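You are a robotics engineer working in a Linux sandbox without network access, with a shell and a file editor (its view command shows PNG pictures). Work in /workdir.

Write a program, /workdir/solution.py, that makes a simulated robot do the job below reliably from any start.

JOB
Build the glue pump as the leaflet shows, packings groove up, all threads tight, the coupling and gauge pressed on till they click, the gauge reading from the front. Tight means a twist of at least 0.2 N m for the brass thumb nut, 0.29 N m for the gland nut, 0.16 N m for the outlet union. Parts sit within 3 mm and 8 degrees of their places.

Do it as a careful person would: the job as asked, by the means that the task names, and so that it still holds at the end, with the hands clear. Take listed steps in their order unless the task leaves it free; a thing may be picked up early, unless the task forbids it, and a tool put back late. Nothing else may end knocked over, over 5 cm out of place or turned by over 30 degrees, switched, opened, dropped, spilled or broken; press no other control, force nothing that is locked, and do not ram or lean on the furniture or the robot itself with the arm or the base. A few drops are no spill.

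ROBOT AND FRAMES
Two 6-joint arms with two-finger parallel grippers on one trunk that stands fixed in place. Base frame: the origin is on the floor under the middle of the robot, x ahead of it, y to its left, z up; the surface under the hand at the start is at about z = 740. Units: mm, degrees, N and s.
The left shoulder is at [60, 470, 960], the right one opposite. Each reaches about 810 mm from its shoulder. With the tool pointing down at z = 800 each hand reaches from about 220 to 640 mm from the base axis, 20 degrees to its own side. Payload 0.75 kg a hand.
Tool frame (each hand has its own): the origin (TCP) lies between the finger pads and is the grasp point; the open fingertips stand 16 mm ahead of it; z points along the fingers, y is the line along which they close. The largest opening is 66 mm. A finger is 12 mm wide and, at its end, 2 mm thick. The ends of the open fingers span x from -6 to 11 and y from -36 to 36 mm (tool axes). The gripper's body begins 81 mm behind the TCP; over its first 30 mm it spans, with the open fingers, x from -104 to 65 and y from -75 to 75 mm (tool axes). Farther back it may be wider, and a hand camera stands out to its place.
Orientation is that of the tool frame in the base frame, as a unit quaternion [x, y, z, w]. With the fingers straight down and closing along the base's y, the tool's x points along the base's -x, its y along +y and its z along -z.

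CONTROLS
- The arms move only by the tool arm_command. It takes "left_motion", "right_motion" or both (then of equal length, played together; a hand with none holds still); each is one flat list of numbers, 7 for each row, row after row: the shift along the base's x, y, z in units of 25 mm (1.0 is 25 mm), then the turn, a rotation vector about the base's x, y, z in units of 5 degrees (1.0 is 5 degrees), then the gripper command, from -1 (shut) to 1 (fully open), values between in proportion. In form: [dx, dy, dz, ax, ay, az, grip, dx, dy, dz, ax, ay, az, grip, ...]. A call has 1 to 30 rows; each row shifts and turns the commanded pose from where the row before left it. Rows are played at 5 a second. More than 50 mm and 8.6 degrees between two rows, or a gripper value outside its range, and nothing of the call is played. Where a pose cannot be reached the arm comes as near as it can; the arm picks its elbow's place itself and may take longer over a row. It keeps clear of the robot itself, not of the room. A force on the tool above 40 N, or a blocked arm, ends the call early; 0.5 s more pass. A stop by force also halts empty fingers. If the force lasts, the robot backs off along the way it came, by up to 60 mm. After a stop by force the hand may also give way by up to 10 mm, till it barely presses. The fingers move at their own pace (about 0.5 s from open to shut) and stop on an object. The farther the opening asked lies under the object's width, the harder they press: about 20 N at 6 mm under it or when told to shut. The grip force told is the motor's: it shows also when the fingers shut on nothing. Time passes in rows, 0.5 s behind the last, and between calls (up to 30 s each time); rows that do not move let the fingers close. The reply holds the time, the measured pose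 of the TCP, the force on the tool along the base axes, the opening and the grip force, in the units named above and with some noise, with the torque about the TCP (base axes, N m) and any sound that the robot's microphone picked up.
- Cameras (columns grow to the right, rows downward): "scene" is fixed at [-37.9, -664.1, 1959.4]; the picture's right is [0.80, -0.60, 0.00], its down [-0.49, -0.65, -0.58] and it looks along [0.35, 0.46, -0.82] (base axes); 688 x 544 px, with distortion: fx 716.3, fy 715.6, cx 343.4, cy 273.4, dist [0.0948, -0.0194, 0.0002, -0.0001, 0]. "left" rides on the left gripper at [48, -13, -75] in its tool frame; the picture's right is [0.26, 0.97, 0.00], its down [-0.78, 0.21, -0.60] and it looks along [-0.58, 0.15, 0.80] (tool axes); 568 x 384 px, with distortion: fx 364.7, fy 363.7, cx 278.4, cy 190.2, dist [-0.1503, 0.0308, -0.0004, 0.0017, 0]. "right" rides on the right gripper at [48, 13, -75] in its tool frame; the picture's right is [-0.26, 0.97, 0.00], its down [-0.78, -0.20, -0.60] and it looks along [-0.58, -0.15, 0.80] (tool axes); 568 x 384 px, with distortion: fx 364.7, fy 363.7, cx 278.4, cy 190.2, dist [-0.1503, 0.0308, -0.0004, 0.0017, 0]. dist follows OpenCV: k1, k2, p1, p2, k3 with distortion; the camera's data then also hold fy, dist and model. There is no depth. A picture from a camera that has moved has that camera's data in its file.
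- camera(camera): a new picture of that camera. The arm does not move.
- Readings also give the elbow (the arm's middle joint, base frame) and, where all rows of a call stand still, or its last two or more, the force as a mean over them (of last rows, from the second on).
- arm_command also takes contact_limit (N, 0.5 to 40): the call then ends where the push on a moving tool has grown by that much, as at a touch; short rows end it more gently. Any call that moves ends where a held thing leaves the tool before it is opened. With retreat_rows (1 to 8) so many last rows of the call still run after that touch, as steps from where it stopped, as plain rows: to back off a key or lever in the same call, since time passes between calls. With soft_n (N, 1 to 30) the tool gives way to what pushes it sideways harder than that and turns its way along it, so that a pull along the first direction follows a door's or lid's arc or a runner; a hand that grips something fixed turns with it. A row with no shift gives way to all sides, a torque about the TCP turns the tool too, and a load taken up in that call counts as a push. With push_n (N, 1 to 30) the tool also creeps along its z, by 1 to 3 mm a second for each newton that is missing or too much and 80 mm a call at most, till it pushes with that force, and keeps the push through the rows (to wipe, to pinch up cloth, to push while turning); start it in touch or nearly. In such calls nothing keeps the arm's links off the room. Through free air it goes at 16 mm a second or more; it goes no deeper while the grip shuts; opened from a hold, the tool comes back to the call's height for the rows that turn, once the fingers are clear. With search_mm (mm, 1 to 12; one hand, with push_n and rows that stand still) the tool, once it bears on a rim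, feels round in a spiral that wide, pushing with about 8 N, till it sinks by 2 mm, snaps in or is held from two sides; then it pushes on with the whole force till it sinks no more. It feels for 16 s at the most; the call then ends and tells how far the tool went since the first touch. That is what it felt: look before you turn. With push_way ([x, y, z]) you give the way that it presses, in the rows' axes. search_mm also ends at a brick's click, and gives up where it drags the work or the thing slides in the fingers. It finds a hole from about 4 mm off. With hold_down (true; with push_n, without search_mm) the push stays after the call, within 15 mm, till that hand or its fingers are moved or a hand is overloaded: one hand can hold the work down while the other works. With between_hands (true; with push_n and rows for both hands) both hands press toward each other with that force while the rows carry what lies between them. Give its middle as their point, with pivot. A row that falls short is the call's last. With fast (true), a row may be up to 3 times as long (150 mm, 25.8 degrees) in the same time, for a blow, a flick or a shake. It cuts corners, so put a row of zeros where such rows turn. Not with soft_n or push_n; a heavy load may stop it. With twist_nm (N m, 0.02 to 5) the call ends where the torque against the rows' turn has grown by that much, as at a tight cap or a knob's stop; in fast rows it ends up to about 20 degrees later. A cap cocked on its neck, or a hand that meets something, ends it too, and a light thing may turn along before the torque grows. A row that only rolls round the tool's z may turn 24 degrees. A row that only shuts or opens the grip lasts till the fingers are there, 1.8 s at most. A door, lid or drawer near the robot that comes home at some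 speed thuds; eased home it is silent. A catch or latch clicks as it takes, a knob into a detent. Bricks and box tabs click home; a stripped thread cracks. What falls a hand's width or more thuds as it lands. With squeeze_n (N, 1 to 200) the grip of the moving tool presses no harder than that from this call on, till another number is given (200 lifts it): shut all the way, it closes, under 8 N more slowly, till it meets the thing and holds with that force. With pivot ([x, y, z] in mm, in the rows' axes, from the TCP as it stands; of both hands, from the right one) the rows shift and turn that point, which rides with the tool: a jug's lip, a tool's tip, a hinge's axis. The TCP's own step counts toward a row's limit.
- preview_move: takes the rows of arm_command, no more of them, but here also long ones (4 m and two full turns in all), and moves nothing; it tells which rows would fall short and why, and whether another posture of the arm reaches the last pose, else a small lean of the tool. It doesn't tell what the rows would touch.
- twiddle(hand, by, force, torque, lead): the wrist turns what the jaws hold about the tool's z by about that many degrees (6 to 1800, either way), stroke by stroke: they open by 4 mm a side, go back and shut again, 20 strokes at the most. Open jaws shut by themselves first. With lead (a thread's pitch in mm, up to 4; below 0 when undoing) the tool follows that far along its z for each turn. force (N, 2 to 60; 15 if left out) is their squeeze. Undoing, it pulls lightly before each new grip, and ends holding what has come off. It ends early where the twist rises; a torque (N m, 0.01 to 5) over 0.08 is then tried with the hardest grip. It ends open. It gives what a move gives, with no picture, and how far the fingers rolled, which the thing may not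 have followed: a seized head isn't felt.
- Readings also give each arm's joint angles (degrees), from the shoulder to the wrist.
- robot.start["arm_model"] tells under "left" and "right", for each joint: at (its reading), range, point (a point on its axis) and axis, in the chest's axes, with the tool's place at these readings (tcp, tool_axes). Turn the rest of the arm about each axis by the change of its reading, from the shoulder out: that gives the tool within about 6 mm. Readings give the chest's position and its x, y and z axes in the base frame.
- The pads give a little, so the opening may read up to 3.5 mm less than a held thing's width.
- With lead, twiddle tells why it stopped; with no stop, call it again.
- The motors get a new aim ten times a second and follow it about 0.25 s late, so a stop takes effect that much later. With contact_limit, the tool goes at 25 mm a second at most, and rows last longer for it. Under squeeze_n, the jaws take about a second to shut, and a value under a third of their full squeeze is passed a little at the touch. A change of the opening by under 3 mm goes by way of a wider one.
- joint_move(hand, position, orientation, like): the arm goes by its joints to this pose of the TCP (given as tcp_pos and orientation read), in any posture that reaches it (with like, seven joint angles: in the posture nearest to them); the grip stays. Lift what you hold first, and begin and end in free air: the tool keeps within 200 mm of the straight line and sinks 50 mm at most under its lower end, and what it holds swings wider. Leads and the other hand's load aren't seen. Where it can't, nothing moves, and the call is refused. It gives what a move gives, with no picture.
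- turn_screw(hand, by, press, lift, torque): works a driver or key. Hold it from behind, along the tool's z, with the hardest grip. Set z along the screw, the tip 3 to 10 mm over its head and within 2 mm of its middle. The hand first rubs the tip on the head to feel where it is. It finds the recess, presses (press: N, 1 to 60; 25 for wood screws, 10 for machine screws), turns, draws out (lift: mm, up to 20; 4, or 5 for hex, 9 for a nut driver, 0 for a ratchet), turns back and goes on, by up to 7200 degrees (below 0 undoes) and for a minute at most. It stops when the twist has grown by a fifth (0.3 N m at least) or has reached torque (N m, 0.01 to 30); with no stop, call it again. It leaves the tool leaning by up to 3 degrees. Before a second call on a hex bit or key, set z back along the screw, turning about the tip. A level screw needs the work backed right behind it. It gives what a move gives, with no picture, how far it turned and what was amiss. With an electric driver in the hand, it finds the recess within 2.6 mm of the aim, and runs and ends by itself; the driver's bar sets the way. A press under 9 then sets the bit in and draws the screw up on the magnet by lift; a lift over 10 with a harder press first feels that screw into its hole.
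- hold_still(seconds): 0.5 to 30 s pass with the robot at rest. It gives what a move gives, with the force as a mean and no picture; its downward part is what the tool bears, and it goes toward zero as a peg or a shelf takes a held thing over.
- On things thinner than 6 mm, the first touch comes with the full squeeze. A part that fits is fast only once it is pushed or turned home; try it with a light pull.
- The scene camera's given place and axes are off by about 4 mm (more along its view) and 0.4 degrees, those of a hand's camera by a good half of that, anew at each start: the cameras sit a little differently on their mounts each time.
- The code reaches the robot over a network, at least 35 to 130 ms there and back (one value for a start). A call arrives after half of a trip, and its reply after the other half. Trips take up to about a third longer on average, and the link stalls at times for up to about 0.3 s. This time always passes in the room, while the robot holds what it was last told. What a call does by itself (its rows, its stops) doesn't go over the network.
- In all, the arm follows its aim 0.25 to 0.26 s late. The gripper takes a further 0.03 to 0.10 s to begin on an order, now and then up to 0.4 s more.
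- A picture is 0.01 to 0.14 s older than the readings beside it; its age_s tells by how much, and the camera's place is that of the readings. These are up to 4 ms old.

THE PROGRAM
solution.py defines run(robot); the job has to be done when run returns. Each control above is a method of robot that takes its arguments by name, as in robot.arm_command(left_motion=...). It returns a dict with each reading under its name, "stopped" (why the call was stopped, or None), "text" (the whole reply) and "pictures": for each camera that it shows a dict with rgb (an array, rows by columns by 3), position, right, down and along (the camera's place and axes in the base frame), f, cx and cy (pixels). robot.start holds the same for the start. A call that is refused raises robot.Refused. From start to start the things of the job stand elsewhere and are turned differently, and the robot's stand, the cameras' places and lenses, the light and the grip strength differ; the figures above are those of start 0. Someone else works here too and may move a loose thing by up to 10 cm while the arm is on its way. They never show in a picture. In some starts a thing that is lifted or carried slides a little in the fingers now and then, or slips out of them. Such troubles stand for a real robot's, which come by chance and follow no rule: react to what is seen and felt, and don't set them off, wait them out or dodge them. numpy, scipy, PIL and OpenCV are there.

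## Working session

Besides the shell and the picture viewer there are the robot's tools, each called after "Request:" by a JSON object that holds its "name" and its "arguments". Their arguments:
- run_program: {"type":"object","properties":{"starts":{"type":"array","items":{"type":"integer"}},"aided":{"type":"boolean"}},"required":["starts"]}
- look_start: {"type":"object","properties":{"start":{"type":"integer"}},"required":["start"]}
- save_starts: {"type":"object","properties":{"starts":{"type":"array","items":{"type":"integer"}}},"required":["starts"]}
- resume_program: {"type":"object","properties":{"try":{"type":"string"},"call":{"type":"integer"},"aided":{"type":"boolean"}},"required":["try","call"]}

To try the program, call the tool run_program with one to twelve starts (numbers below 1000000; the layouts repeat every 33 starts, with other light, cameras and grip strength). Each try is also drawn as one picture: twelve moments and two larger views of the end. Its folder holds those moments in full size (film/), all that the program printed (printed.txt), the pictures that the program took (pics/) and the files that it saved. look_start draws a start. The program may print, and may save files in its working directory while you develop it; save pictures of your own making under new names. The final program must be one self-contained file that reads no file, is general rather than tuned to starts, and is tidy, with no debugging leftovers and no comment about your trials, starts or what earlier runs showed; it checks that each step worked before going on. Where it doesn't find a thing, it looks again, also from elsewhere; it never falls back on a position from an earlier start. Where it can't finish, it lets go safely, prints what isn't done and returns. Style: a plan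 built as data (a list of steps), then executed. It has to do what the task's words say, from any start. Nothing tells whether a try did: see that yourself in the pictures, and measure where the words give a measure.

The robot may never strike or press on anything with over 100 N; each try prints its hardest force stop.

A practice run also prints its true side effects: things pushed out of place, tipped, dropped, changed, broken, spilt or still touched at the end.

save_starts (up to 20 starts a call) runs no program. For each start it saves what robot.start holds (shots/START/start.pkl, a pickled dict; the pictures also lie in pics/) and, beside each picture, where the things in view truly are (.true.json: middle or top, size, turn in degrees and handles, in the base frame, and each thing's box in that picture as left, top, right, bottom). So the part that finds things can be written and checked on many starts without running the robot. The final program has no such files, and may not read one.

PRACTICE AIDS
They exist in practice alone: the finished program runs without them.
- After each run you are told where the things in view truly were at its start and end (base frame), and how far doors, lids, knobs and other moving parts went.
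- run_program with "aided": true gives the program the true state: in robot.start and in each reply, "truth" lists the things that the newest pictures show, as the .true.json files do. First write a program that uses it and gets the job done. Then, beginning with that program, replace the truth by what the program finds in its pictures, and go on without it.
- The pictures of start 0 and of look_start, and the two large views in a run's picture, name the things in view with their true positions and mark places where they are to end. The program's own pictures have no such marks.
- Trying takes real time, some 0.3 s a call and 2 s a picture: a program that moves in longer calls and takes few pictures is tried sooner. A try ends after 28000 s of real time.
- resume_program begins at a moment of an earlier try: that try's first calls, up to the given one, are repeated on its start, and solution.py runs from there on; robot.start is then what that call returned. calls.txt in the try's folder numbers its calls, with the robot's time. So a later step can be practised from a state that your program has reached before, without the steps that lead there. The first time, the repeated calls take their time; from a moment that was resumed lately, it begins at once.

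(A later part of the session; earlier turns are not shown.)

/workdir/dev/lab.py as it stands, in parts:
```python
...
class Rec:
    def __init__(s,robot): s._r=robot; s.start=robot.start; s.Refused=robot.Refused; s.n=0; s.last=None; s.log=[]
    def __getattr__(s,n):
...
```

Request:
{"name": "run_program", "arguments": {"starts": [1012,1013,1014,1015,1016,1017,1018,1019,1020,1021,1022,1023]}}

```text
start 1012: the program crashed; ended at 103 s after 48 calls; force stops 0; side effects: none; picture: runs/045_start1012/film.png
truly, at the start (base frame, mm): pump foot middle [435.0, 108.0, 800.0], turned -97.0 degrees; ceramic valve seat middle [272.0, 86.0, 748.0], turned 48.0 degrees; large steel ball middle [302.0, 169.0, 749.0], turned -24.0 degrees; brass ball cage middle [331.0, 508.0, 757.0], turned 60.0 degrees; pump cylinder middle [392.0, 296.0, 778.0], turned -106.0 degrees; orange gasket middle [543.0, 541.0, 744.0], turned 72.0 degrees; pump piston middle [343.0, 411.0, 790.0], turned 176.0 degrees; top casting middle [507.0, 388.0, 761.0], turned -11.0 degrees; support ring middle [534.0, -244.0, 744.0], turned -142.0 degrees; blue packing middle [520.0, -85.0, 744.0], turned 152.0 degrees; white packing middle [479.0, -155.0, 744.0], turned -78.0 degrees; blue packing middle [316.0, -180.0, 744.0], turned -96.0 degrees; small steel ball middle [537.0, 194.0, 747.0], turned -29.0 degrees; brass thumb nut middle [319.0, -23.0, 747.0], turned -75.0 degrees; brass thumb nut middle [311.0, -232.0, 747.0], turned -72.0 degrees; brass thumb nut middle [588.0, 101.0, 747.0], turned -25.0 degrees
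truly, at the end (base frame, mm): pump foot middle [435.0, 108.0, 800.0], turned -97.0 degrees; ceramic valve seat middle [272.0, 86.0, 748.0], turned 48.0 degrees; large steel ball middle [302.0, 169.0, 749.0], turned -24.0 degrees; brass ball cage middle [331.0, 508.0, 757.0], turned 60.0 degrees; pump cylinder middle [392.0, 296.0, 778.0], turned -106.0 degrees; orange gasket middle [543.0, 541.0, 744.0], turned 72.0 degrees; pump piston middle [343.0, 411.0, 790.0], turned 176.0 degrees; top casting middle [507.0, 388.0, 761.0], turned -11.0 degrees; support ring middle [534.0, -244.0, 744.0], turned -142.0 degrees; blue packing middle [520.0, -85.0, 744.0], turned 152.0 degrees; white packing middle [479.0, -155.0, 744.0], turned -78.0 degrees; blue packing middle [316.0, -180.0, 744.0], turned -96.0 degrees; small steel ball middle [537.0, 194.0, 747.0], turned -29.0 degrees; brass thumb nut middle [319.0, -23.0, 747.0], turned -75.0 degrees; brass thumb nut middle [311.0, -232.0, 747.0], turned -72.0 degrees; brass thumb nut middle [588.0, 101.0, 747.0], turned -25.0 degrees
Traceback (most recent call last):
  File "solution.py", line 3, in run
    def run(robot): f_job.run(lab.begin(robot))
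                    ~~~~~~~~~^^^^^^^^^^^^^^^^^^
  File "/workdir/src/f_job.py", line 460, in run
    job.carry_out(left[0])
    ~~~~~~~~~~~~~^^^^^^^^^
  File "/workdir/src/f_job.py", line 73, in carry_out
    self.put_on(step)
    ~~~~~~~~~~~^^^^^^
  File "/workdir/src/f_job.py", line 119, in put_on
    self.fetch(min(parts, key=lambda part: norm(part.base - goal.base)), goal, step.entries[0] + 30 - step.release)
    ~~~~~~~~~~^^^^^^^^^^^^^^^^^^^^^^^^^^^^^^^^^^^^^^^^^^^^^^^^^^^^^^^^^^^^^^^^^^^^^^^^^^^^^^^^^^^^^^^^^^^^^^^^^^^^^
  File "/workdir/src/e_hands.py", line 405, in fetch
    seen = self.see_closely(move.arm, part, move.take)
  File "/workdir/src/e_hands.py", line 387, in see_closely
    note("pick", view, seen, moved=seen.base - part.base, yaw=seen.heading(), tilt=seen.tilt(), truth=lab_truth(self.robot, seen))
                                                                                                      ~~~~~~~~~^^^^^^^^^^^^^^^^^^
  File "/workdir/dev/lab.py", line 21, in lab_truth
    return ' '.join(f"{t['name'].split()[-1]}({t['centre'][0]:.0f},{t['centre'][1]:.0f},{t['centre'][2]-740:.0f} t{t['tilt']} y{t['yaw']:.0f})" for t in getattr(robot,'truth',[]) if NAMES.get(t['name'])==goal.kind.name and np.linalg.norm(np.array(t['centre'][:2])-goal.base[:2])<25)
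                                                                                                                                                         ~~~~~~~^^^^^^^^^^^^^^^^^^
TypeError: 'function' object is not iterable

start 1013: the program crashed; ended at 106 s after 48 calls; force stops 0; side effects: none; picture: runs/045_start1013/film.png
truly, at the start (base frame, mm): pump foot middle [372.0, 23.0, 800.0], turned -86.0 degrees; ceramic valve seat middle [241.0, 339.0, 748.0], turned -85.0 degrees; large steel ball middle [234.0, 402.0, 749.0], turned -85.0 degrees; brass ball cage middle [249.0, 134.0, 757.0], turned 3.0 degrees; pump cylinder middle [441.0, 198.0, 778.0], turned 79.0 degrees; orange gasket middle [404.0, 331.0, 744.0], turned 173.0 degrees; pump piston middle [312.0, 389.0, 790.0], turned 123.0 degrees; top casting middle [584.0, 383.0, 761.0], turned -140.0 degrees; support ring middle [407.0, -202.0, 744.0], turned -104.0 degrees; blue packing middle [423.0, -138.0, 744.0], turned 28.0 degrees; white packing middle [220.0, -217.0, 744.0], turned -90.0 degrees; blue packing middle [278.0, -285.0, 744.0], turned -128.0 degrees; small steel ball middle [326.0, 250.0, 747.0], turned -2.0 degrees; brass thumb nut middle [264.0, -83.0, 747.0], turned -75.0 degrees; brass thumb nut middle [231.0, -136.0, 747.0], turned -128.0 degrees; brass thumb nut middle [467.0, -414.0, 747.0], turned 173.0 degrees
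truly, at the end (base frame, mm): pump foot middle [372.0, 23.0, 800.0], turned -86.0 degrees; ceramic valve seat middle [241.0, 339.0, 748.0], turned -85.0 degrees; large steel ball middle [234.0, 402.0, 749.0], turned -85.0 degrees; brass ball cage middle [249.0, 134.0, 757.0], turned 3.0 degrees; pump cylinder middle [441.0, 198.0, 778.0], turned 79.0 degrees; orange gasket middle [404.0, 331.0, 744.0], turned 173.0 degrees; pump piston middle [312.0, 389.0, 790.0], turned 123.0 degrees; top casting middle [584.0, 383.0, 761.0], turned -140.0 degrees; support ring middle [407.0, -202.0, 744.0], turned -104.0 degrees; blue packing middle [423.0, -138.0, 744.0], turned 28.0 degrees; white packing middle [220.0, -217.0, 744.0], turned -90.0 degrees; blue packing middle [278.0, -285.0, 744.0], turned -128.0 degrees; small steel ball middle [326.0, 250.0, 747.0], turned -2.0 degrees; brass thumb nut middle [264.0, -83.0, 747.0], turned -75.0 degrees; brass thumb nut middle [231.0, -136.0, 747.0], turned -128.0 degrees; brass thumb nut middle [467.0, -414.0, 747.0], turned 173.0 degrees
Traceback (most recent call last):
  File "solution.py", line 3, in run
    def run(robot): f_job.run(lab.begin(robot))
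                    ~~~~~~~~~^^^^^^^^^^^^^^^^^^
  File "/workdir/src/f_job.py", line 460, in run
    job.carry_out(left[0])
    ~~~~~~~~~~~~~^^^^^^^^^
  File "/workdir/src/f_job.py", line 73, in carry_out
    self.put_on(step)
    ~~~~~~~~~~~^^^^^^
  File "/workdir/src/f_job.py", line 119, in put_on
    self.fetch(min(parts, key=lambda part: norm(part.base - goal.base)), goal, step.entries[0] + 30 - step.release)
    ~~~~~~~~~~^^^^^^^^^^^^^^^^^^^^^^^^^^^^^^^^^^^^^^^^^^^^^^^^^^^^^^^^^^^^^^^^^^^^^^^^^^^^^^^^^^^^^^^^^^^^^^^^^^^^^
  File "/workdir/src/e_hands.py", line 405, in fetch
    seen = self.see_closely(move.arm, part, move.take)
  File "/workdir/src/e_hands.py", line 387, in see_closely
    note("pick", view, seen, moved=seen.base - part.base, yaw=seen.heading(), tilt=seen.tilt(), truth=lab_truth(self.robot, seen))
                                                                                                      ~~~~~~~~~^^^^^^^^^^^^^^^^^^
  File "/workdir/dev/lab.py", line 21, in lab_truth
    return ' '.join(f"{t['name'].split()[-1]}({t['centre'][0]:.0f},{t['centre'][1]:.0f},{t['centre'][2]-740:.0f} t{t['tilt']} y{t['yaw']:.0f})" for t in getattr(robot,'truth',[]) if NAMES.get(t['name'])==goal.kind.name and np.linalg.norm(np.array(t['centre'][:2])-goal.base[:2])<25)
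                                                                                                                                                         ~~~~~~~^^^^^^^^^^^^^^^^^^
TypeError: 'function' object is not iterable

start 1014: the program crashed; ended at 108 s after 48 calls; force stops 0; side effects: none; picture: runs/045_start1014/film.png
truly, at the start (base frame, mm): pump foot middle [512.0, 101.0, 800.0], turned -87.0 degrees; ceramic valve seat middle [299.0, 283.0, 748.0], turned 103.0 degrees; brass ball cage middle [316.0, 482.0, 757.0], turned 124.0 degrees; pump cylinder middle [478.0, 319.0, 778.0], turned 160.0 degrees; orange gasket middle [472.0, 448.0, 744.0], turned -59.0 degrees; pump piston middle [310.0, 165.0, 790.0], turned 69.0 degrees; top casting middle [598.0, 344.0, 761.0], turned 91.0 degrees; support ring middle [377.0, -140.0, 744.0], turned 34.0 degrees; blue packing middle [455.0, -213.0, 744.0], turned -94.0 degrees; white packing middle [358.0, -293.0, 744.0], turned -118.0 degrees; blue packing middle [337.0, -224.0, 744.0], turned -60.0 degrees; small steel ball middle [364.0, 174.0, 747.0], turned 171.0 degrees; brass thumb nut middle [332.0, -426.0, 747.0], turned -69.0 degrees; brass thumb nut middle [358.0, 72.0, 747.0], turned 95.0 degrees; brass thumb nut middle [555.0, -120.0, 747.0], turned 168.0 degrees; gland nut middle [457.0, -77.0, 751.0], turned -41.0 degrees
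truly, at the end (base frame, mm): pump foot middle [512.0, 101.0, 800.0], turned -87.0 degrees; ceramic valve seat middle [299.0, 283.0, 748.0], turned 103.0 degrees; large steel ball middle [328.0, 27.0, 749.0], turned 100.0 degrees; brass ball cage middle [316.0, 482.0, 757.0], turned 124.0 degrees; pump cylinder middle [478.0, 319.0, 778.0], turned 160.0 degrees; orange gasket middle [472.0, 448.0, 744.0], turned -59.0 degrees; pump piston middle [310.0, 165.0, 790.0], turned 69.0 degrees; top casting middle [598.0, 344.0, 761.0], turned 91.0 degrees; support ring middle [377.0, -140.0, 744.0], turned 34.0 degrees; white packing middle [358.0, -293.0, 744.0], turned -118.0 degrees; blue packing middle [337.0, -224.0, 744.0], turned -60.0 degrees; small steel ball middle [364.0, 174.0, 747.0], turned 171.0 degrees; brass thumb nut middle [332.0, -426.0, 747.0], turned -69.0 degrees; brass thumb nut middle [358.0, 72.0, 747.0], turned 95.0 degrees; brass thumb nut middle [555.0, -120.0, 747.0], turned 168.0 degrees; gland nut middle [457.0, -77.0, 751.0], turned -41.0 degrees
Traceback (most recent call last):
  File "solution.py", line 3, in run
    def run(robot): f_job.run(lab.begin(robot))
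                    ~~~~~~~~~^^^^^^^^^^^^^^^^^^
  File "/workdir/src/f_job.py", line 460, in run
    job.carry_out(left[0])
    ~~~~~~~~~~~~~^^^^^^^^^
  File "/workdir/src/f_job.py", line 73, in carry_out
    self.put_on(step)
    ~~~~~~~~~~~^^^^^^
  File "/workdir/src/f_job.py", line 119, in put_on
    self.fetch(min(parts, key=lambda part: norm(part.base - goal.base)), goal, step.entries[0] + 30 - step.release)
    ~~~~~~~~~~^^^^^^^^^^^^^^^^^^^^^^^^^^^^^^^^^^^^^^^^^^^^^^^^^^^^^^^^^^^^^^^^^^^^^^^^^^^^^^^^^^^^^^^^^^^^^^^^^^^^^
  File "/workdir/src/e_hands.py", line 405, in fetch
    seen = self.see_closely(move.arm, part, move.take)
  File "/workdir/src/e_hands.py", line 387, in see_closely
    note("pick", view, seen, moved=seen.base - part.base, yaw=seen.heading(), tilt=seen.tilt(), truth=lab_truth(self.robot, seen))
                                                                                                      ~~~~~~~~~^^^^^^^^^^^^^^^^^^
  File "/workdir/dev/lab.py", line 21, in lab_truth
    return ' '.join(f"{t['name'].split()[-1]}({t['centre'][0]:.0f},{t['centre'][1]:.0f},{t['centre'][2]-740:.0f} t{t['tilt']} y{t['yaw']:.0f})" for t in getattr(robot,'truth',[]) if NAMES.get(t['name'])==goal.kind.name and np.linalg.norm(np.array(t['centre'][:2])-goal.base[:2])<25)
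                                                                                                                                                         ~~~~~~~^^^^^^^^^^^^^^^^^^
TypeError: 'function' object is not iterable

start 1015: the program crashed; ended at 106 s after 48 calls; force stops 0; side effects: none; picture: runs/045_start1015/film.png
truly, at the start (base frame, mm): pump foot middle [454.0, 168.0, 800.0], turned 68.0 degrees; ceramic valve seat middle [523.0, 511.0, 748.0], turned -47.0 degrees; large steel ball middle [280.0, 157.0, 749.0], turned 164.0 degrees; brass ball cage middle [562.0, 575.0, 757.0], turned -156.0 degrees; pump cylinder middle [283.0, 252.0, 778.0], turned 96.0 degrees; orange gasket middle [344.0, 559.0, 744.0], turned -29.0 degrees; pump piston middle [466.0, 710.0, 790.0], turned 131.0 degrees; top casting middle [513.0, 393.0, 761.0], turned 14.0 degrees; support ring middle [323.0, -111.0, 744.0], turned 155.0 degrees; blue packing middle [277.0, 27.0, 744.0], turned 84.0 degrees; white packing middle [261.0, -40.0, 744.0], turned -69.0 degrees; blue packing middle [389.0, -111.0, 744.0], turned -118.0 degrees; small steel ball middle [404.0, 484.0, 747.0], turned -86.0 degrees; brass thumb nut middle [456.0, -105.0, 747.0], turned -75.0 degrees; brass thumb nut middle [331.0, -55.0, 747.0], turned 12.0 degrees; brass thumb nut middle [352.0, -235.0, 747.0], turned -23.0 degrees
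truly, at the end (base frame, mm): pump foot middle [454.0, 168.0, 800.0], turned 68.0 degrees; ceramic valve seat middle [523.0, 511.0, 748.0], turned -47.0 degrees; large steel ball middle [280.0, 157.0, 749.0], turned 164.0 degrees; brass ball cage middle [562.0, 575.0, 757.0], turned -156.0 degrees; pump cylinder middle [283.0, 252.0, 778.0], turned 96.0 degrees; orange gasket middle [344.0, 559.0, 744.0], turned -29.0 degrees; pump piston middle [466.0, 710.0, 790.0], turned 131.0 degrees; top casting middle [513.0, 393.0, 761.0], turned 14.0 degrees; support ring middle [323.0, -111.0, 744.0], turned 155.0 degrees; blue packing middle [277.0, 27.0, 744.0], turned 84.0 degrees; white packing middle [261.0, -40.0, 744.0], turned -69.0 degrees; blue packing middle [389.0, -111.0, 744.0], turned -118.0 degrees; brass thumb nut middle [456.0, -105.0, 747.0], turned -75.0 degrees; brass thumb nut middle [331.0, -55.0, 747.0], turned 12.0 degrees; brass thumb nut middle [352.0, -235.0, 747.0], turned -23.0 degrees; gland nut middle [464.0, -22.0, 751.0], turned -97.0 degrees
Traceback (most recent call last):
  File "solution.py", line 3, in run
    def run(robot): f_job.run(lab.begin(robot))
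                    ~~~~~~~~~^^^^^^^^^^^^^^^^^^
  File "/workdir/src/f_job.py", line 460, in run
    job.carry_out(left[0])
    ~~~~~~~~~~~~~^^^^^^^^^
  File "/workdir/src/f_job.py", line 73, in carry_out
    self.put_on(step)
    ~~~~~~~~~~~^^^^^^
  File "/workdir/src/f_job.py", line 119, in put_on
    self.fetch(min(parts, key=lambda part: norm(part.base - goal.base)), goal, step.entries[0] + 30 - step.release)
    ~~~~~~~~~~^^^^^^^^^^^^^^^^^^^^^^^^^^^^^^^^^^^^^^^^^^^^^^^^^^^^^^^^^^^^^^^^^^^^^^^^^^^^^^^^^^^^^^^^^^^^^^^^^^^^^
  File "/workdir/src/e_hands.py", line 405, in fetch
    seen = self.see_closely(move.arm, part, move.take)
  File "/workdir/src/e_hands.py", line 387, in see_closely
    note("pick", view, seen, moved=seen.base - part.base, yaw=seen.heading(), tilt=seen.tilt(), truth=lab_truth(self.robot, seen))
                                                                                                      ~~~~~~~~~^^^^^^^^^^^^^^^^^^
  File "/workdir/dev/lab.py", line 21, in lab_truth
    return ' '.join(f"{t['name'].split()[-1]}({t['centre'][0]:.0f},{t['centre'][1]:.0f},{t['centre'][2]-740:.0f} t{t['tilt']} y{t['yaw']:.0f})" for t in getattr(robot,'truth',[]) if NAMES.get(t['name'])==goal.kind.name and np.linalg.norm(np.array(t['centre'][:2])-goal.base[:2])<25)
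                                                                                                                                                         ~~~~~~~^^^^^^^^^^^^^^^^^^
TypeError: 'function' object is not iterable

start 1016: the program crashed; ended at 102 s after 48 calls; force stops 0; side effects: none; picture: runs/045_start1016/film.png
truly, at the start (base frame, mm): pump foot middle [474.0, 110.0, 800.0], turned -74.0 degrees; ceramic valve seat middle [295.0, 131.0, 748.0], turned 2.0 degrees; large steel ball middle [352.0, 405.0, 749.0], turned 161.0 degrees; brass ball cage middle [341.0, 463.0, 757.0], turned -115.0 degrees; pump cylinder middle [421.0, 301.0, 778.0], turned -90.0 degrees; orange gasket middle [435.0, 416.0, 744.0], turned -19.0 degrees; pump piston middle [249.0, 509.0, 790.0], turned 168.0 degrees; top casting middle [610.0, 377.0, 761.0], turned 47.0 degrees; support ring middle [469.0, -262.0, 744.0], turned -57.0 degrees; blue packing middle [417.0, -55.0, 744.0], turned -10.0 degrees; white packing middle [330.0, -287.0, 744.0], turned -32.0 degrees; blue packing middle [372.0, -149.0, 744.0], turned -107.0 degrees; small steel ball middle [353.0, 159.0, 747.0], turned -178.0 degrees; brass thumb nut middle [273.0, -297.0, 747.0], turned -41.0 degrees; brass thumb nut middle [345.0, 102.0, 747.0], turned 177.0 degrees; brass thumb nut middle [265.0, 23.0, 747.0], turned 88.0 degrees
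truly, at the end (base frame, mm): pump foot middle [474.0, 110.0, 800.0], turned -74.0 degrees; ceramic valve seat middle [295.0, 131.0, 748.0], turned 2.0 degrees; brass ball cage middle [341.0, 463.0, 757.0], turned -115.0 degrees; pump cylinder middle [421.0, 301.0, 778.0], turned -90.0 degrees; orange gasket middle [435.0, 416.0, 744.0], turned -19.0 degrees; pump piston middle [249.0, 509.0, 790.0], turned 168.0 degrees; top casting middle [610.0, 377.0, 761.0], turned 47.0 degrees; support ring middle [469.0, -262.0, 744.0], turned -57.0 degrees; blue packing middle [417.0, -55.0, 744.0], turned -10.0 degrees; white packing middle [330.0, -287.0, 744.0], turned -32.0 degrees; blue packing middle [372.0, -149.0, 744.0], turned -107.0 degrees; small steel ball middle [353.0, 159.0, 747.0], turned -178.0 degrees; brass thumb nut middle [273.0, -297.0, 747.0], turned -41.0 degrees; brass thumb nut middle [345.0, 102.0, 747.0], turned 177.0 degrees; brass thumb nut middle [265.0, 23.0, 747.0], turned 88.0 degrees; gland nut middle [259.0, -224.0, 751.0], turned 85.0 degrees
Traceback (most recent call last):
  File "solution.py", line 3, in run
    def run(robot): f_job.run(lab.begin(robot))
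                    ~~~~~~~~~^^^^^^^^^^^^^^^^^^
  File "/workdir/src/f_job.py", line 460, in run
    job.carry_out(left[0])
    ~~~~~~~~~~~~~^^^^^^^^^
  File "/workdir/src/f_job.py", line 73, in carry_out
    self.put_on(step)
    ~~~~~~~~~~~^^^^^^
  File "/workdir/src/f_job.py", line 119, in put_on
    self.fetch(min(parts, key=lambda part: norm(part.base - goal.base)), goal, step.entries[0] + 30 - step.release)
    ~~~~~~~~~~^^^^^^^^^^^^^^^^^^^^^^^^^^^^^^^^^^^^^^^^^^^^^^^^^^^^^^^^^^^^^^^^^^^^^^^^^^^^^^^^^^^^^^^^^^^^^^^^^^^^^
  File "/workdir/src/e_hands.py", line 405, in fetch
    seen = self.see_closely(move.arm, part, move.take)
  File "/workdir/src/e_hands.py", line 387, in see_closely
    note("pick", view, seen, moved=seen.base - part.base, yaw=seen.heading(), tilt=seen.tilt(), truth=lab_truth(self.robot, seen))
                                                                                                      ~~~~~~~~~^^^^^^^^^^^^^^^^^^
  File "/workdir/dev/lab.py", line 21, in lab_truth
    return ' '.join(f"{t['name'].split()[-1]}({t['centre'][0]:.0f},{t['centre'][1]:.0f},{t['centre'][2]-740:.0f} t{t['tilt']} y{t['yaw']:.0f})" for t in getattr(robot,'truth',[]) if NAMES.get(t['name'])==goal.kind.name and np.linalg.norm(np.array(t['centre'][:2])-goal.base[:2])<25)
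                                                                                                                                                         ~~~~~~~^^^^^^^^^^^^^^^^^^
TypeError: 'function' object is not iterable

start 1017: the program crashed; ended at 109 s after 48 calls; force stops 0; side effects: none; picture: runs/045_start1017/film.png
truly, at the start (base frame, mm): pump foot middle [373.0, 111.0, 800.0], turned -91.0 degrees; ceramic valve seat middle [337.0, 287.0, 748.0], turned 47.0 degrees; large steel ball middle [342.0, 580.0, 749.0], turned 180.0 degrees; brass ball cage middle [219.0, 450.0, 757.0], turned -104.0 degrees; pump cylinder middle [493.0, 54.0, 778.0], turned 93.0 degrees; orange gasket middle [566.0, 468.0, 744.0], turned 9.0 degrees; pump piston middle [366.0, 417.0, 790.0], turned -65.0 degrees; top casting middle [494.0, 339.0, 761.0], turned -60.0 degrees; support ring middle [531.0, -101.0, 744.0], turned 96.0 degrees; blue packing middle [350.0, -140.0, 744.0], turned -2.0 degrees; white packing middle [386.0, -199.0, 744.0], turned -148.0 degrees; blue packing middle [238.0, -98.0, 744.0], turned -117.0 degrees; small steel ball middle [226.0, 368.0, 755.0], turned 52.0 degrees; brass thumb nut middle [247.0, -46.0, 747.0], turned -133.0 degrees; brass thumb nut middle [235.0, 46.0, 747.0], turned 63.0 degrees; brass thumb nut middle [330.0, -386.0, 747.0], turned 156.0 degrees
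truly, at the end (base frame, mm): pump foot middle [373.0, 111.0, 800.0], turned -91.0 degrees; ceramic valve seat middle [337.0, 287.0, 748.0], turned 47.0 degrees; large steel ball middle [342.0, 580.0, 749.0], turned 180.0 degrees; brass ball cage middle [219.0, 450.0, 757.0], turned -104.0 degrees; pump cylinder middle [493.0, 54.0, 778.0], turned 93.0 degrees; orange gasket middle [566.0, 468.0, 744.0], turned 9.0 degrees; pump piston middle [366.0, 417.0, 790.0], turned -65.0 degrees; top casting middle [494.0, 339.0, 761.0], turned -60.0 degrees; support ring middle [531.0, -101.0, 744.0], turned 96.0 degrees; blue packing middle [350.0, -140.0, 744.0], turned -2.0 degrees; white packing middle [386.0, -199.0, 744.0], turned -148.0 degrees; blue packing middle [238.0, -98.0, 744.0], turned -117.0 degrees; small steel ball middle [226.0, 368.0, 755.0], turned 52.0 degrees; brass thumb nut middle [247.0, -46.0, 747.0], turned -133.0 degrees; brass thumb nut middle [235.0, 46.0, 747.0], turned 63.0 degrees; brass thumb nut middle [330.0, -386.0, 747.0], turned 156.0 degrees
Traceback (most recent call last):
  File "solution.py", line 3, in run
    def run(robot): f_job.run(lab.begin(robot))
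                    ~~~~~~~~~^^^^^^^^^^^^^^^^^^
  File "/workdir/src/f_job.py", line 460, in run
    job.carry_out(left[0])
    ~~~~~~~~~~~~~^^^^^^^^^
  File "/workdir/src/f_job.py", line 73, in carry_out
    self.put_on(step)
    ~~~~~~~~~~~^^^^^^
  File "/workdir/src/f_job.py", line 119, in put_on
    self.fetch(min(parts, key=lambda part: norm(part.base - goal.base)), goal, step.entries[0] + 30 - step.release)
    ~~~~~~~~~~^^^^^^^^^^^^^^^^^^^^^^^^^^^^^^^^^^^^^^^^^^^^^^^^^^^^^^^^^^^^^^^^^^^^^^^^^^^^^^^^^^^^^^^^^^^^^^^^^^^^^
  File "/workdir/src/e_hands.py", line 405, in fetch
    seen = self.see_closely(move.arm, part, move.take)
  File "/workdir/src/e_hands.py", line 387, in see_closely
    note("pick", view, seen, moved=seen.base - part.base, yaw=seen.heading(), tilt=seen.tilt(), truth=lab_truth(self.robot, seen))
                                                                                                      ~~~~~~~~~^^^^^^^^^^^^^^^^^^
  File "/workdir/dev/lab.py", line 21, in lab_truth
    return ' '.join(f"{t['name'].split()[-1]}({t['centre'][0]:.0f},{t['centre'][1]:.0f},{t['centre'][2]-740:.0f} t{t['tilt']} y{t['yaw']:.0f})" for t in getattr(robot,'truth',[]) if NAMES.get(t['name'])==goal.kind.name and np.linalg.norm(np.array(t['centre'][:2])-goal.base[:2])<25)
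                                                                                                                                                         ~~~~~~~^^^^^^^^^^^^^^^^^^
TypeError: 'function' object is not iterable

start 1018: the program crashed; ended at 110 s after 48 calls; force stops 0; side effects: none; picture: runs/045_start1018/film.png
truly, at the start (base frame, mm): pump foot middle [468.0, 16.0, 800.0], turned -86.0 degrees; ceramic valve seat middle [307.0, 364.0, 748.0], turned -44.0 degrees; large steel ball middle [442.0, 202.0, 749.0], turned 113.0 degrees; brass ball cage middle [416.0, 441.0, 757.0], turned -77.0 degrees; pump cylinder middle [520.0, 202.0, 778.0], turned -47.0 degrees; orange gasket middle [472.0, 293.0, 744.0], turned -61.0 degrees; pump piston middle [336.0, 494.0, 790.0], turned 50.0 degrees; top casting middle [642.0, 357.0, 761.0], turned 5.0 degrees; support ring middle [665.0, -246.0, 744.0], turned -45.0 degrees; blue packing middle [456.0, -163.0, 744.0], turned -98.0 degrees; white packing middle [319.0, -200.0, 744.0], turned -122.0 degrees; blue packing middle [426.0, -249.0, 744.0], turned -98.0 degrees; small steel ball middle [540.0, 376.0, 747.0], turned 7.0 degrees; brass thumb nut middle [298.0, -149.0, 747.0], turned 171.0 degrees; brass thumb nut middle [579.0, 24.0, 747.0], turned 14.0 degrees; brass thumb nut middle [374.0, -144.0, 747.0], turned 135.0 degrees
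truly, at the end (base frame, mm): pump foot middle [468.0, 16.0, 800.0], turned -86.0 degrees; ceramic valve seat middle [382.0, 356.0, 748.0], turned -65.0 degrees; large steel ball middle [442.0, 202.0, 749.0], turned 113.0 degrees; brass ball cage middle [416.0, 441.0, 757.0], turned -77.0 degrees; pump cylinder middle [520.0, 202.0, 778.0], turned -47.0 degrees; orange gasket middle [472.0, 293.0, 744.0], turned -61.0 degrees; pump piston middle [336.0, 494.0, 790.0], turned 50.0 degrees; top casting middle [642.0, 357.0, 761.0], turned 5.0 degrees; support ring middle [665.0, -246.0, 744.0], turned -45.0 degrees; blue packing middle [456.0, -163.0, 744.0], turned -98.0 degrees; white packing middle [319.0, -200.0, 744.0], turned -122.0 degrees; blue packing middle [426.0, -249.0, 744.0], turned -98.0 degrees; small steel ball middle [540.0, 376.0, 747.0], turned 7.0 degrees; brass thumb nut middle [298.0, -149.0, 747.0], turned 171.0 degrees; brass thumb nut middle [579.0, 24.0, 747.0], turned 14.0 degrees; brass thumb nut middle [374.0, -144.0, 747.0], turned 135.0 degrees
Traceback (most recent call last):
  File "solution.py", line 3, in run
    def run(robot): f_job.run(lab.begin(robot))
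                    ~~~~~~~~~^^^^^^^^^^^^^^^^^^
  File "/workdir/src/f_job.py", line 460, in run
    job.carry_out(left[0])
    ~~~~~~~~~~~~~^^^^^^^^^
  File "/workdir/src/f_job.py", line 73, in carry_out
    self.put_on(step)
    ~~~~~~~~~~~^^^^^^
  File "/workdir/src/f_job.py", line 119, in put_on
    self.fetch(min(parts, key=lambda part: norm(part.base - goal.base)), goal, step.entries[0] + 30 - step.release)
    ~~~~~~~~~~^^^^^^^^^^^^^^^^^^^^^^^^^^^^^^^^^^^^^^^^^^^^^^^^^^^^^^^^^^^^^^^^^^^^^^^^^^^^^^^^^^^^^^^^^^^^^^^^^^^^^
  File "/workdir/src/e_hands.py", line 405, in fetch
    seen = self.see_closely(move.arm, part, move.take)
  File "/workdir/src/e_hands.py", line 387, in see_closely
    note("pick", view, seen, moved=seen.base - part.base, yaw=seen.heading(), tilt=seen.tilt(), truth=lab_truth(self.robot, seen))
                                                                                                      ~~~~~~~~~^^^^^^^^^^^^^^^^^^
  File "/workdir/dev/lab.py", line 21, in lab_truth
    return ' '.join(f"{t['name'].split()[-1]}({t['centre'][0]:.0f},{t['centre'][1]:.0f},{t['centre'][2]-740:.0f} t{t['tilt']} y{t['yaw']:.0f})" for t in getattr(robot,'truth',[]) if NAMES.get(t['name'])==goal.kind.name and np.linalg.norm(np.array(t['centre'][:2])-goal.base[:2])<25)
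                                                                                                                                                         ~~~~~~~^^^^^^^^^^^^^^^^^^
TypeError: 'function' object is not iterable

start 1019: the program crashed; ended at 106 s after 48 calls; force stops 0; side effects: none; picture: runs/045_start1019/film.png
truly, at the start (base frame, mm): pump foot middle [414.0, 77.0, 800.0], turned 20.0 degrees; ceramic valve seat middle [296.0, 577.0, 748.0], turned -47.0 degrees; large steel ball middle [405.0, 280.0, 749.0], turned 17.0 degrees; brass ball cage middle [266.0, 491.0, 757.0], turned -172.0 degrees; pump cylinder middle [486.0, 252.0, 778.0], turned -7.0 degrees; orange gasket middle [380.0, 431.0, 744.0], turned -18.0 degrees; pump piston middle [246.0, 327.0, 790.0], turned 10.0 degrees; top casting middle [493.0, 396.0, 761.0], turned -1.0 degrees; support ring middle [348.0, -165.0, 744.0], turned -34.0 degrees; blue packing middle [411.0, -52.0, 744.0], turned 94.0 degrees; white packing middle [297.0, -211.0, 744.0], turned -75.0 degrees; blue packing middle [359.0, -228.0, 744.0], turned 62.0 degrees; brass thumb nut middle [306.0, -110.0, 747.0], turned 160.0 degrees; brass thumb nut middle [286.0, -367.0, 747.0], turned -95.0 degrees; brass thumb nut middle [244.0, 40.0, 747.0], turned -82.0 degrees; gland nut middle [461.0, -163.0, 751.0], turned -150.0 degrees
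truly, at the end (base frame, mm): pump foot middle [414.0, 77.0, 800.0], turned 20.0 degrees; ceramic valve seat middle [296.0, 577.0, 748.0], turned -47.0 degrees; large steel ball middle [405.0, 280.0, 749.0], turned 17.0 degrees; brass ball cage middle [266.0, 491.0, 757.0], turned -172.0 degrees; pump cylinder middle [486.0, 252.0, 778.0], turned -7.0 degrees; pump piston middle [246.0, 327.0, 790.0], turned 10.0 degrees; top casting middle [493.0, 396.0, 761.0], turned -1.0 degrees; support ring middle [348.0, -165.0, 744.0], turned -34.0 degrees; blue packing middle [411.0, -52.0, 744.0], turned 94.0 degrees; white packing middle [297.0, -211.0, 744.0], turned -75.0 degrees; blue packing middle [359.0, -228.0, 744.0], turned 62.0 degrees; small steel ball middle [258.0, 210.0, 747.0], turned -38.0 degrees; brass thumb nut middle [306.0, -110.0, 747.0], turned 160.0 degrees; brass thumb nut middle [286.0, -367.0, 747.0], turned -95.0 degrees; brass thumb nut middle [244.0, 40.0, 747.0], turned -82.0 degrees; gland nut middle [461.0, -163.0, 751.0], turned -150.0 degrees
Traceback (most recent call last):
  File "solution.py", line 3, in run
    def run(robot): f_job.run(lab.begin(robot))
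                    ~~~~~~~~~^^^^^^^^^^^^^^^^^^
  File "/workdir/src/f_job.py", line 460, in run
    job.carry_out(left[0])
    ~~~~~~~~~~~~~^^^^^^^^^
  File "/workdir/src/f_job.py", line 73, in carry_out
    self.put_on(step)
    ~~~~~~~~~~~^^^^^^
  File "/workdir/src/f_job.py", line 119, in put_on
    self.fetch(min(parts, key=lambda part: norm(part.base - goal.base)), goal, step.entries[0] + 30 - step.release)
    ~~~~~~~~~~^^^^^^^^^^^^^^^^^^^^^^^^^^^^^^^^^^^^^^^^^^^^^^^^^^^^^^^^^^^^^^^^^^^^^^^^^^^^^^^^^^^^^^^^^^^^^^^^^^^^^
  File "/workdir/src/e_hands.py", line 405, in fetch
    seen = self.see_closely(move.arm, part, move.take)
  File "/workdir/src/e_hands.py", line 387, in see_closely
    note("pick", view, seen, moved=seen.base - part.base, yaw=seen.heading(), tilt=seen.tilt(), truth=lab_truth(self.robot, seen))
                                                                                                      ~~~~~~~~~^^^^^^^^^^^^^^^^^^
  File "/workdir/dev/lab.py", line 21, in lab_truth
    return ' '.join(f"{t['name'].split()[-1]}({t['centre'][0]:.0f},{t['centre'][1]:.0f},{t['centre'][2]-740:.0f} t{t['tilt']} y{t['yaw']:.0f})" for t in getattr(robot,'truth',[]) if NAMES.get(t['name'])==goal.kind.name and np.linalg.norm(np.array(t['centre'][:2])-goal.base[:2])<25)
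                                                                                                                                                         ~~~~~~~^^^^^^^^^^^^^^^^^^
TypeError: 'function' object is not iterable

start 1020: the program crashed; ended at 107 s after 48 calls; force stops 0; side effects: none; picture: runs/045_start1020/film.png
truly, at the start (base frame, mm): pump foot middle [448.0, 75.0, 800.0], turned 18.0 degrees; ceramic valve seat middle [414.0, 399.0, 748.0], turned -19.0 degrees; large steel ball middle [315.0, 429.0, 749.0], turned 155.0 degrees; brass ball cage middle [578.0, 567.0, 757.0], turned -49.0 degrees; pump cylinder middle [448.0, 225.0, 778.0], turned 113.0 degrees; orange gasket middle [474.0, 545.0, 744.0], turned 70.0 degrees; pump piston middle [587.0, 225.0, 790.0], turned 55.0 degrees; top casting middle [554.0, 411.0, 761.0], turned -51.0 degrees; support ring middle [400.0, -364.0, 744.0], turned 8.0 degrees; blue packing middle [459.0, -138.0, 744.0], turned 99.0 degrees; white packing middle [443.0, -307.0, 744.0], turned -76.0 degrees; blue packing middle [323.0, -166.0, 744.0], turned -100.0 degrees; small steel ball middle [568.0, 280.0, 747.0], turned 102.0 degrees; brass thumb nut middle [375.0, -110.0, 747.0], turned -118.0 degrees; brass thumb nut middle [383.0, -179.0, 747.0], turned 130.0 degrees; brass thumb nut middle [513.0, -66.0, 747.0], turned -51.0 degrees
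truly, at the end (base frame, mm): pump foot middle [448.0, 75.0, 800.0], turned 18.0 degrees; ceramic valve seat middle [414.0, 399.0, 748.0], turned -19.0 degrees; brass ball cage middle [578.0, 567.0, 757.0], turned -49.0 degrees; pump cylinder middle [448.0, 225.0, 778.0], turned 113.0 degrees; orange gasket middle [474.0, 545.0, 744.0], turned 70.0 degrees; pump piston middle [587.0, 225.0, 790.0], turned 55.0 degrees; top casting middle [554.0, 411.0, 761.0], turned -51.0 degrees; support ring middle [400.0, -364.0, 744.0], turned 8.0 degrees; blue packing middle [459.0, -138.0, 744.0], turned 99.0 degrees; white packing middle [443.0, -307.0, 744.0], turned -76.0 degrees; blue packing middle [323.0, -166.0, 744.0], turned -100.0 degrees; small steel ball middle [568.0, 280.0, 747.0], turned 102.0 degrees; brass thumb nut middle [375.0, -110.0, 747.0], turned -118.0 degrees; brass thumb nut middle [383.0, -179.0, 747.0], turned 130.0 degrees; brass thumb nut middle [513.0, -66.0, 747.0], turned -51.0 degrees; gland nut middle [555.0, -173.0, 751.0], turned 43.0 degrees
Traceback (most recent call last):
  File "solution.py", line 3, in run
    def run(robot): f_job.run(lab.begin(robot))
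                    ~~~~~~~~~^^^^^^^^^^^^^^^^^^
  File "/workdir/src/f_job.py", line 460, in run
    job.carry_out(left[0])
    ~~~~~~~~~~~~~^^^^^^^^^
  File "/workdir/src/f_job.py", line 73, in carry_out
    self.put_on(step)
    ~~~~~~~~~~~^^^^^^
  File "/workdir/src/f_job.py", line 119, in put_on
    self.fetch(min(parts, key=lambda part: norm(part.base - goal.base)), goal, step.entries[0] + 30 - step.release)
    ~~~~~~~~~~^^^^^^^^^^^^^^^^^^^^^^^^^^^^^^^^^^^^^^^^^^^^^^^^^^^^^^^^^^^^^^^^^^^^^^^^^^^^^^^^^^^^^^^^^^^^^^^^^^^^^
  File "/workdir/src/e_hands.py", line 405, in fetch
    seen = self.see_closely(move.arm, part, move.take)
  File "/workdir/src/e_hands.py", line 387, in see_closely
    note("pick", view, seen, moved=seen.base - part.base, yaw=seen.heading(), tilt=seen.tilt(), truth=lab_truth(self.robot, seen))
                                                                                                      ~~~~~~~~~^^^^^^^^^^^^^^^^^^
  File "/workdir/dev/lab.py", line 21, in lab_truth
    return ' '.join(f"{t['name'].split()[-1]}({t['centre'][0]:.0f},{t['centre'][1]:.0f},{t['centre'][2]-740:.0f} t{t['tilt']} y{t['yaw']:.0f})" for t in getattr(robot,'truth',[]) if NAMES.get(t['name'])==goal.kind.name and np.linalg.norm(np.array(t['centre'][:2])-goal.base[:2])<25)
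                                                                                                                                                         ~~~~~~~^^^^^^^^^^^^^^^^^^
TypeError: 'function' object is not iterable

start 1021: the program crashed; ended at 111 s after 48 calls; force stops 0; side effects: none; picture: runs/045_start1021/film.png
truly, at the start (base frame, mm): pump foot middle [482.0, 14.0, 800.0], turned -90.0 degrees; ceramic valve seat middle [470.0, 520.0, 748.0], turned -94.0 degrees; large steel ball middle [381.0, 337.0, 749.0], turned -146.0 degrees; brass ball cage middle [323.0, 415.0, 757.0], turned 20.0 degrees; pump cylinder middle [569.0, 211.0, 778.0], turned -97.0 degrees; orange gasket middle [435.0, 231.0, 744.0], turned -99.0 degrees; pump piston middle [473.0, 398.0, 790.0], turned -160.0 degrees; top casting middle [626.0, 373.0, 761.0], turned 69.0 degrees; support ring middle [376.0, -168.0, 744.0], turned -45.0 degrees; blue packing middle [355.0, -116.0, 744.0], turned -60.0 degrees; white packing middle [473.0, -191.0, 744.0], turned -66.0 degrees; blue packing middle [487.0, -272.0, 744.0], turned -103.0 degrees; small steel ball middle [373.0, 431.0, 747.0], turned -36.0 degrees; brass thumb nut middle [294.0, -298.0, 747.0], turned 22.0 degrees; brass thumb nut middle [368.0, -12.0, 747.0], turned 86.0 degrees; brass thumb nut middle [602.0, -138.0, 747.0], turned -165.0 degrees
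truly, at the end (base frame, mm): pump foot middle [482.0, 14.0, 800.0], turned -90.0 degrees; ceramic valve seat middle [470.0, 520.0, 748.0], turned -94.0 degrees; brass ball cage middle [323.0, 415.0, 757.0], turned 20.0 degrees; pump piston middle [473.0, 398.0, 790.0], turned -160.0 degrees; top casting middle [626.0, 373.0, 761.0], turned 69.0 degrees; support ring middle [376.0, -168.0, 744.0], turned -45.0 degrees; blue packing middle [355.0, -116.0, 744.0], turned -60.0 degrees; white packing middle [473.0, -191.0, 744.0], turned -66.0 degrees; blue packing middle [487.0, -272.0, 744.0], turned -103.0 degrees; small steel ball middle [373.0, 431.0, 747.0], turned -36.0 degrees; brass thumb nut middle [294.0, -298.0, 747.0], turned 22.0 degrees; brass thumb nut middle [368.0, -12.0, 747.0], turned 86.0 degrees; brass thumb nut middle [602.0, -138.0, 747.0], turned -165.0 degrees; gland nut middle [643.0, -276.0, 751.0], turned 66.0 degrees; red rod coupling middle [310.0, -217.0, 753.0], turned -99.0 degrees; outlet union middle [505.0, -455.0, 762.0], turned -109.0 degrees
Traceback (most recent call last):
  File "solution.py", line 3, in run
    def run(robot): f_job.run(lab.begin(robot))
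                    ~~~~~~~~~^^^^^^^^^^^^^^^^^^
  File "/workdir/src/f_job.py", line 460, in run
    job.carry_out(left[0])
    ~~~~~~~~~~~~~^^^^^^^^^
  File "/workdir/src/f_job.py", line 73, in carry_out
    self.put_on(step)
    ~~~~~~~~~~~^^^^^^
  File "/workdir/src/f_job.py", line 119, in put_on
    self.fetch(min(parts, key=lambda part: norm(part.base - goal.base)), goal, step.entries[0] + 30 - step.release)
    ~~~~~~~~~~^^^^^^^^^^^^^^^^^^^^^^^^^^^^^^^^^^^^^^^^^^^^^^^^^^^^^^^^^^^^^^^^^^^^^^^^^^^^^^^^^^^^^^^^^^^^^^^^^^^^^
  File "/workdir/src/e_hands.py", line 405, in fetch
    seen = self.see_closely(move.arm, part, move.take)
  File "/workdir/src/e_hands.py", line 387, in see_closely
    note("pick", view, seen, moved=seen.base - part.base, yaw=seen.heading(), tilt=seen.tilt(), truth=lab_truth(self.robot, seen))
                                                                                                      ~~~~~~~~~^^^^^^^^^^^^^^^^^^
  File "/workdir/dev/lab.py", line 21, in lab_truth
    return ' '.join(f"{t['name'].split()[-1]}({t['centre'][0]:.0f},{t['centre'][1]:.0f},{t['centre'][2]-740:.0f} t{t['tilt']} y{t['yaw']:.0f})" for t in getattr(robot,'truth',[]) if NAMES.get(t['name'])==goal.kind.name and np.linalg.norm(np.array(t['centre'][:2])-goal.base[:2])<25)
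                                                                                                                                                         ~~~~~~~^^^^^^^^^^^^^^^^^^
TypeError: 'function' object is not iterable

start 1022: the program crashed; ended at 106 s after 48 calls; force stops 0; side effects: none; picture: runs/045_start1022/film.png
truly, at the start (base frame, mm): pump foot middle [444.0, 149.0, 800.0], turned -100.0 degrees; ceramic valve seat middle [273.0, 529.0, 748.0], turned -12.0 degrees; large steel ball middle [239.0, 250.0, 749.0], turned -55.0 degrees; brass ball cage middle [476.0, 622.0, 757.0], turned -111.0 degrees; pump cylinder middle [401.0, 392.0, 778.0], turned -122.0 degrees; orange gasket middle [300.0, 196.0, 744.0], turned 91.0 degrees; pump piston middle [346.0, 525.0, 790.0], turned -78.0 degrees; top casting middle [622.0, 457.0, 761.0], turned -19.0 degrees; support ring middle [321.0, 103.0, 744.0], turned -128.0 degrees; blue packing middle [329.0, -42.0, 744.0], turned -85.0 degrees; white packing middle [456.0, -216.0, 744.0], turned -115.0 degrees; blue packing middle [476.0, -126.0, 744.0], turned -127.0 degrees; small steel ball middle [425.0, 524.0, 747.0], turned -124.0 degrees; brass thumb nut middle [642.0, -120.0, 747.0], turned 86.0 degrees; brass thumb nut middle [551.0, -37.0, 747.0], turned -67.0 degrees; brass thumb nut middle [267.0, 97.0, 747.0], turned -128.0 degrees
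truly, at the end (base frame, mm): pump foot middle [444.0, 149.0, 800.0], turned -100.0 degrees; ceramic valve seat middle [273.0, 529.0, 748.0], turned -12.0 degrees; large steel ball middle [239.0, 250.0, 749.0], turned -55.0 degrees; brass ball cage middle [476.0, 622.0, 757.0], turned -111.0 degrees; pump cylinder middle [401.0, 392.0, 778.0], turned -122.0 degrees; orange gasket middle [300.0, 196.0, 744.0], turned 91.0 degrees; pump piston middle [346.0, 525.0, 790.0], turned -78.0 degrees; top casting middle [622.0, 457.0, 761.0], turned -19.0 degrees; support ring middle [321.0, 103.0, 744.0], turned -128.0 degrees; blue packing middle [329.0, -42.0, 744.0], turned -85.0 degrees; white packing middle [456.0, -216.0, 744.0], turned -115.0 degrees; blue packing middle [476.0, -126.0, 744.0], turned -127.0 degrees; small steel ball middle [425.0, 524.0, 747.0], turned -124.0 degrees; brass thumb nut middle [642.0, -120.0, 747.0], turned 86.0 degrees; brass thumb nut middle [551.0, -37.0, 747.0], turned -67.0 degrees; brass thumb nut middle [267.0, 97.0, 747.0], turned -128.0 degrees
Traceback (most recent call last):
  File "solution.py", line 3, in run
    def run(robot): f_job.run(lab.begin(robot))
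                    ~~~~~~~~~^^^^^^^^^^^^^^^^^^
  File "/workdir/src/f_job.py", line 460, in run
    job.carry_out(left[0])
    ~~~~~~~~~~~~~^^^^^^^^^
  File "/workdir/src/f_job.py", line 73, in carry_out
    self.put_on(step)
    ~~~~~~~~~~~^^^^^^
  File "/workdir/src/f_job.py", line 119, in put_on
    self.fetch(min(parts, key=lambda part: norm(part.base - goal.base)), goal, step.entries[0] + 30 - step.release)
    ~~~~~~~~~~^^^^^^^^^^^^^^^^^^^^^^^^^^^^^^^^^^^^^^^^^^^^^^^^^^^^^^^^^^^^^^^^^^^^^^^^^^^^^^^^^^^^^^^^^^^^^^^^^^^^^
  File "/workdir/src/e_hands.py", line 405, in fetch
    seen = self.see_closely(move.arm, part, move.take)
  File "/workdir/src/e_hands.py", line 387, in see_closely
    note("pick", view, seen, moved=seen.base - part.base, yaw=seen.heading(), tilt=seen.tilt(), truth=lab_truth(self.robot, seen))
                                                                                                      ~~~~~~~~~^^^^^^^^^^^^^^^^^^
  File "/workdir/dev/lab.py", line 21, in lab_truth
    return ' '.join(f"{t['name'].split()[-1]}({t['centre'][0]:.0f},{t['centre'][1]:.0f},{t['centre'][2]-740:.0f} t{t['tilt']} y{t['yaw']:.0f})" for t in getattr(robot,'truth',[]) if NAMES.get(t['name'])==goal.kind.name and np.linalg.norm(np.array(t['centre'][:2])-goal.base[:2])<25)
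                                                                                                                                                         ~~~~~~~^^^^^^^^^^^^^^^^^^
TypeError: 'function' object is not iterable

start 1023: the program crashed; ended at 109 s after 48 calls; force stops 0; side effects: none; picture: runs/045_start1023/film.png
truly, at the start (base frame, mm): pump foot middle [428.0, 12.0, 800.0], turned 23.0 degrees; ceramic valve seat middle [567.0, 199.0, 748.0], turned 9.0 degrees; large steel ball middle [553.0, 151.0, 749.0], turned -56.0 degrees; brass ball cage middle [337.0, 386.0, 757.0], turned -148.0 degrees; pump cylinder middle [493.0, 243.0, 778.0], turned 50.0 degrees; orange gasket middle [502.0, 483.0, 744.0], turned -143.0 degrees; pump piston middle [466.0, 368.0, 790.0], turned 157.0 degrees; top casting middle [653.0, 418.0, 761.0], turned -122.0 degrees; support ring middle [632.0, -246.0, 744.0], turned 74.0 degrees; blue packing middle [416.0, -179.0, 744.0], turned 115.0 degrees; white packing middle [364.0, -339.0, 744.0], turned -74.0 degrees; blue packing middle [533.0, -244.0, 744.0], turned -68.0 degrees; small steel ball middle [429.0, 270.0, 747.0], turned 73.0 degrees; brass thumb nut middle [533.0, -144.0, 747.0], turned -81.0 degrees; brass thumb nut middle [343.0, -168.0, 747.0], turned -141.0 degrees; brass thumb nut middle [601.0, -442.0, 747.0], turned -83.0 degrees
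truly, at the end (base frame, mm): pump foot middle [428.0, 12.0, 800.0], turned 23.0 degrees; ceramic valve seat middle [567.0, 199.0, 748.0], turned 9.0 degrees; large steel ball middle [553.0, 151.0, 749.0], turned -56.0 degrees; brass ball cage middle [337.0, 386.0, 757.0], turned -148.0 degrees; pump cylinder middle [493.0, 243.0, 778.0], turned 50.0 degrees; orange gasket middle [502.0, 483.0, 744.0], turned -143.0 degrees; pump piston middle [466.0, 368.0, 790.0], turned 157.0 degrees; top casting middle [653.0, 418.0, 761.0], turned -122.0 degrees; support ring middle [632.0, -246.0, 744.0], turned 74.0 degrees; blue packing middle [416.0, -179.0, 744.0], turned 115.0 degrees; white packing middle [364.0, -339.0, 744.0], turned -74.0 degrees; blue packing middle [533.0, -244.0, 744.0], turned -68.0 degrees; small steel ball middle [429.0, 270.0, 747.0], turned 73.0 degrees; brass thumb nut middle [343.0, -168.0, 747.0], turned -141.0 degrees; brass thumb nut middle [601.0, -442.0, 747.0], turned -83.0 degrees; gland nut middle [308.0, -265.0, 751.0], turned 67.0 degrees
Traceback (most recent call last):
  File "solution.py", line 3, in run
    def run(robot): f_job.run(lab.begin(robot))
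                    ~~~~~~~~~^^^^^^^^^^^^^^^^^^
  File "/workdir/src/f_job.py", line 460, in run
    job.carry_out(left[0])
    ~~~~~~~~~~~~~^^^^^^^^^
  File "/workdir/src/f_job.py", line 73, in carry_out
    self.put_on(step)
    ~~~~~~~~~~~^^^^^^
  File "/workdir/src/f_job.py", line 119, in put_on
    self.fetch(min(parts, key=lambda part: norm(part.base - goal.base)), goal, step.entries[0] + 30 - step.release)
    ~~~~~~~~~~^^^^^^^^^^^^^^^^^^^^^^^^^^^^^^^^^^^^^^^^^^^^^^^^^^^^^^^^^^^^^^^^^^^^^^^^^^^^^^^^^^^^^^^^^^^^^^^^^^^^^
  File "/workdir/src/e_hands.py", line 405, in fetch
    seen = self.see_closely(move.arm, part, move.take)
  File "/workdir/src/e_hands.py", line 387, in see_closely
    note("pick", view, seen, moved=seen.base - part.base, yaw=seen.heading(), tilt=seen.tilt(), truth=lab_truth(self.robot, seen))
                                                                                                      ~~~~~~~~~^^^^^^^^^^^^^^^^^^
  File "/workdir/dev/lab.py", line 21, in lab_truth
    return ' '.join(f"{t['name'].split()[-1]}({t['centre'][0]:.0f},{t['centre'][1]:.0f},{t['centre'][2]-740:.0f} t{t['tilt']} y{t['yaw']:.0f})" for t in getattr(robot,'truth',[]) if NAMES.get(t['name'])==goal.kind.name and np.linalg.norm(np.array(t['centre'][:2])-goal.base[:2])<25)
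                                                                                                                                                         ~~~~~~~^^^^^^^^^^^^^^^^^^
TypeError: 'function' object is not iterable
```

```bash
cd /workdir; sed -i 's/s.last=None; s.log=\[\]/s.last=None; s.log=[]; s.truth=[]/' dev/lab.py; grep -n "s.truth=\[\]" dev/lab.py | cut -c1-150; grep -h survey runs/045*/notes.txt; grep -n "lab_" src/*.py | grep -v "^[^:]*:[0-9]*: *note(" ; python3 -c "print(1045%33)"
```

```text
7:    def __init__(s,robot): s._r=robot; s.start=robot.start; s.Refused=robot.Refused; s.n=0; s.last=None; s.log=[]; s.truth=[]
45 survey  views=20 found=20 wall=690.00
45 survey  views=20 found=20 wall=660.00
45 survey  views=20 found=20 wall=640.00
45 survey  views=20 found=20 wall=780.00
45 survey  views=20 found=20 wall=685.00
45 survey  views=20 found=20 wall=695.00
45 survey  views=20 found=20 wall=645.00
45 survey  views=20 found=20 wall=685.00
45 survey  views=20 found=20 wall=690.00
45 survey  views=20 found=20 wall=640.00
45 survey  views=20 found=20 wall=785.00
45 survey  views=20 found=20 wall=640.00
22
```

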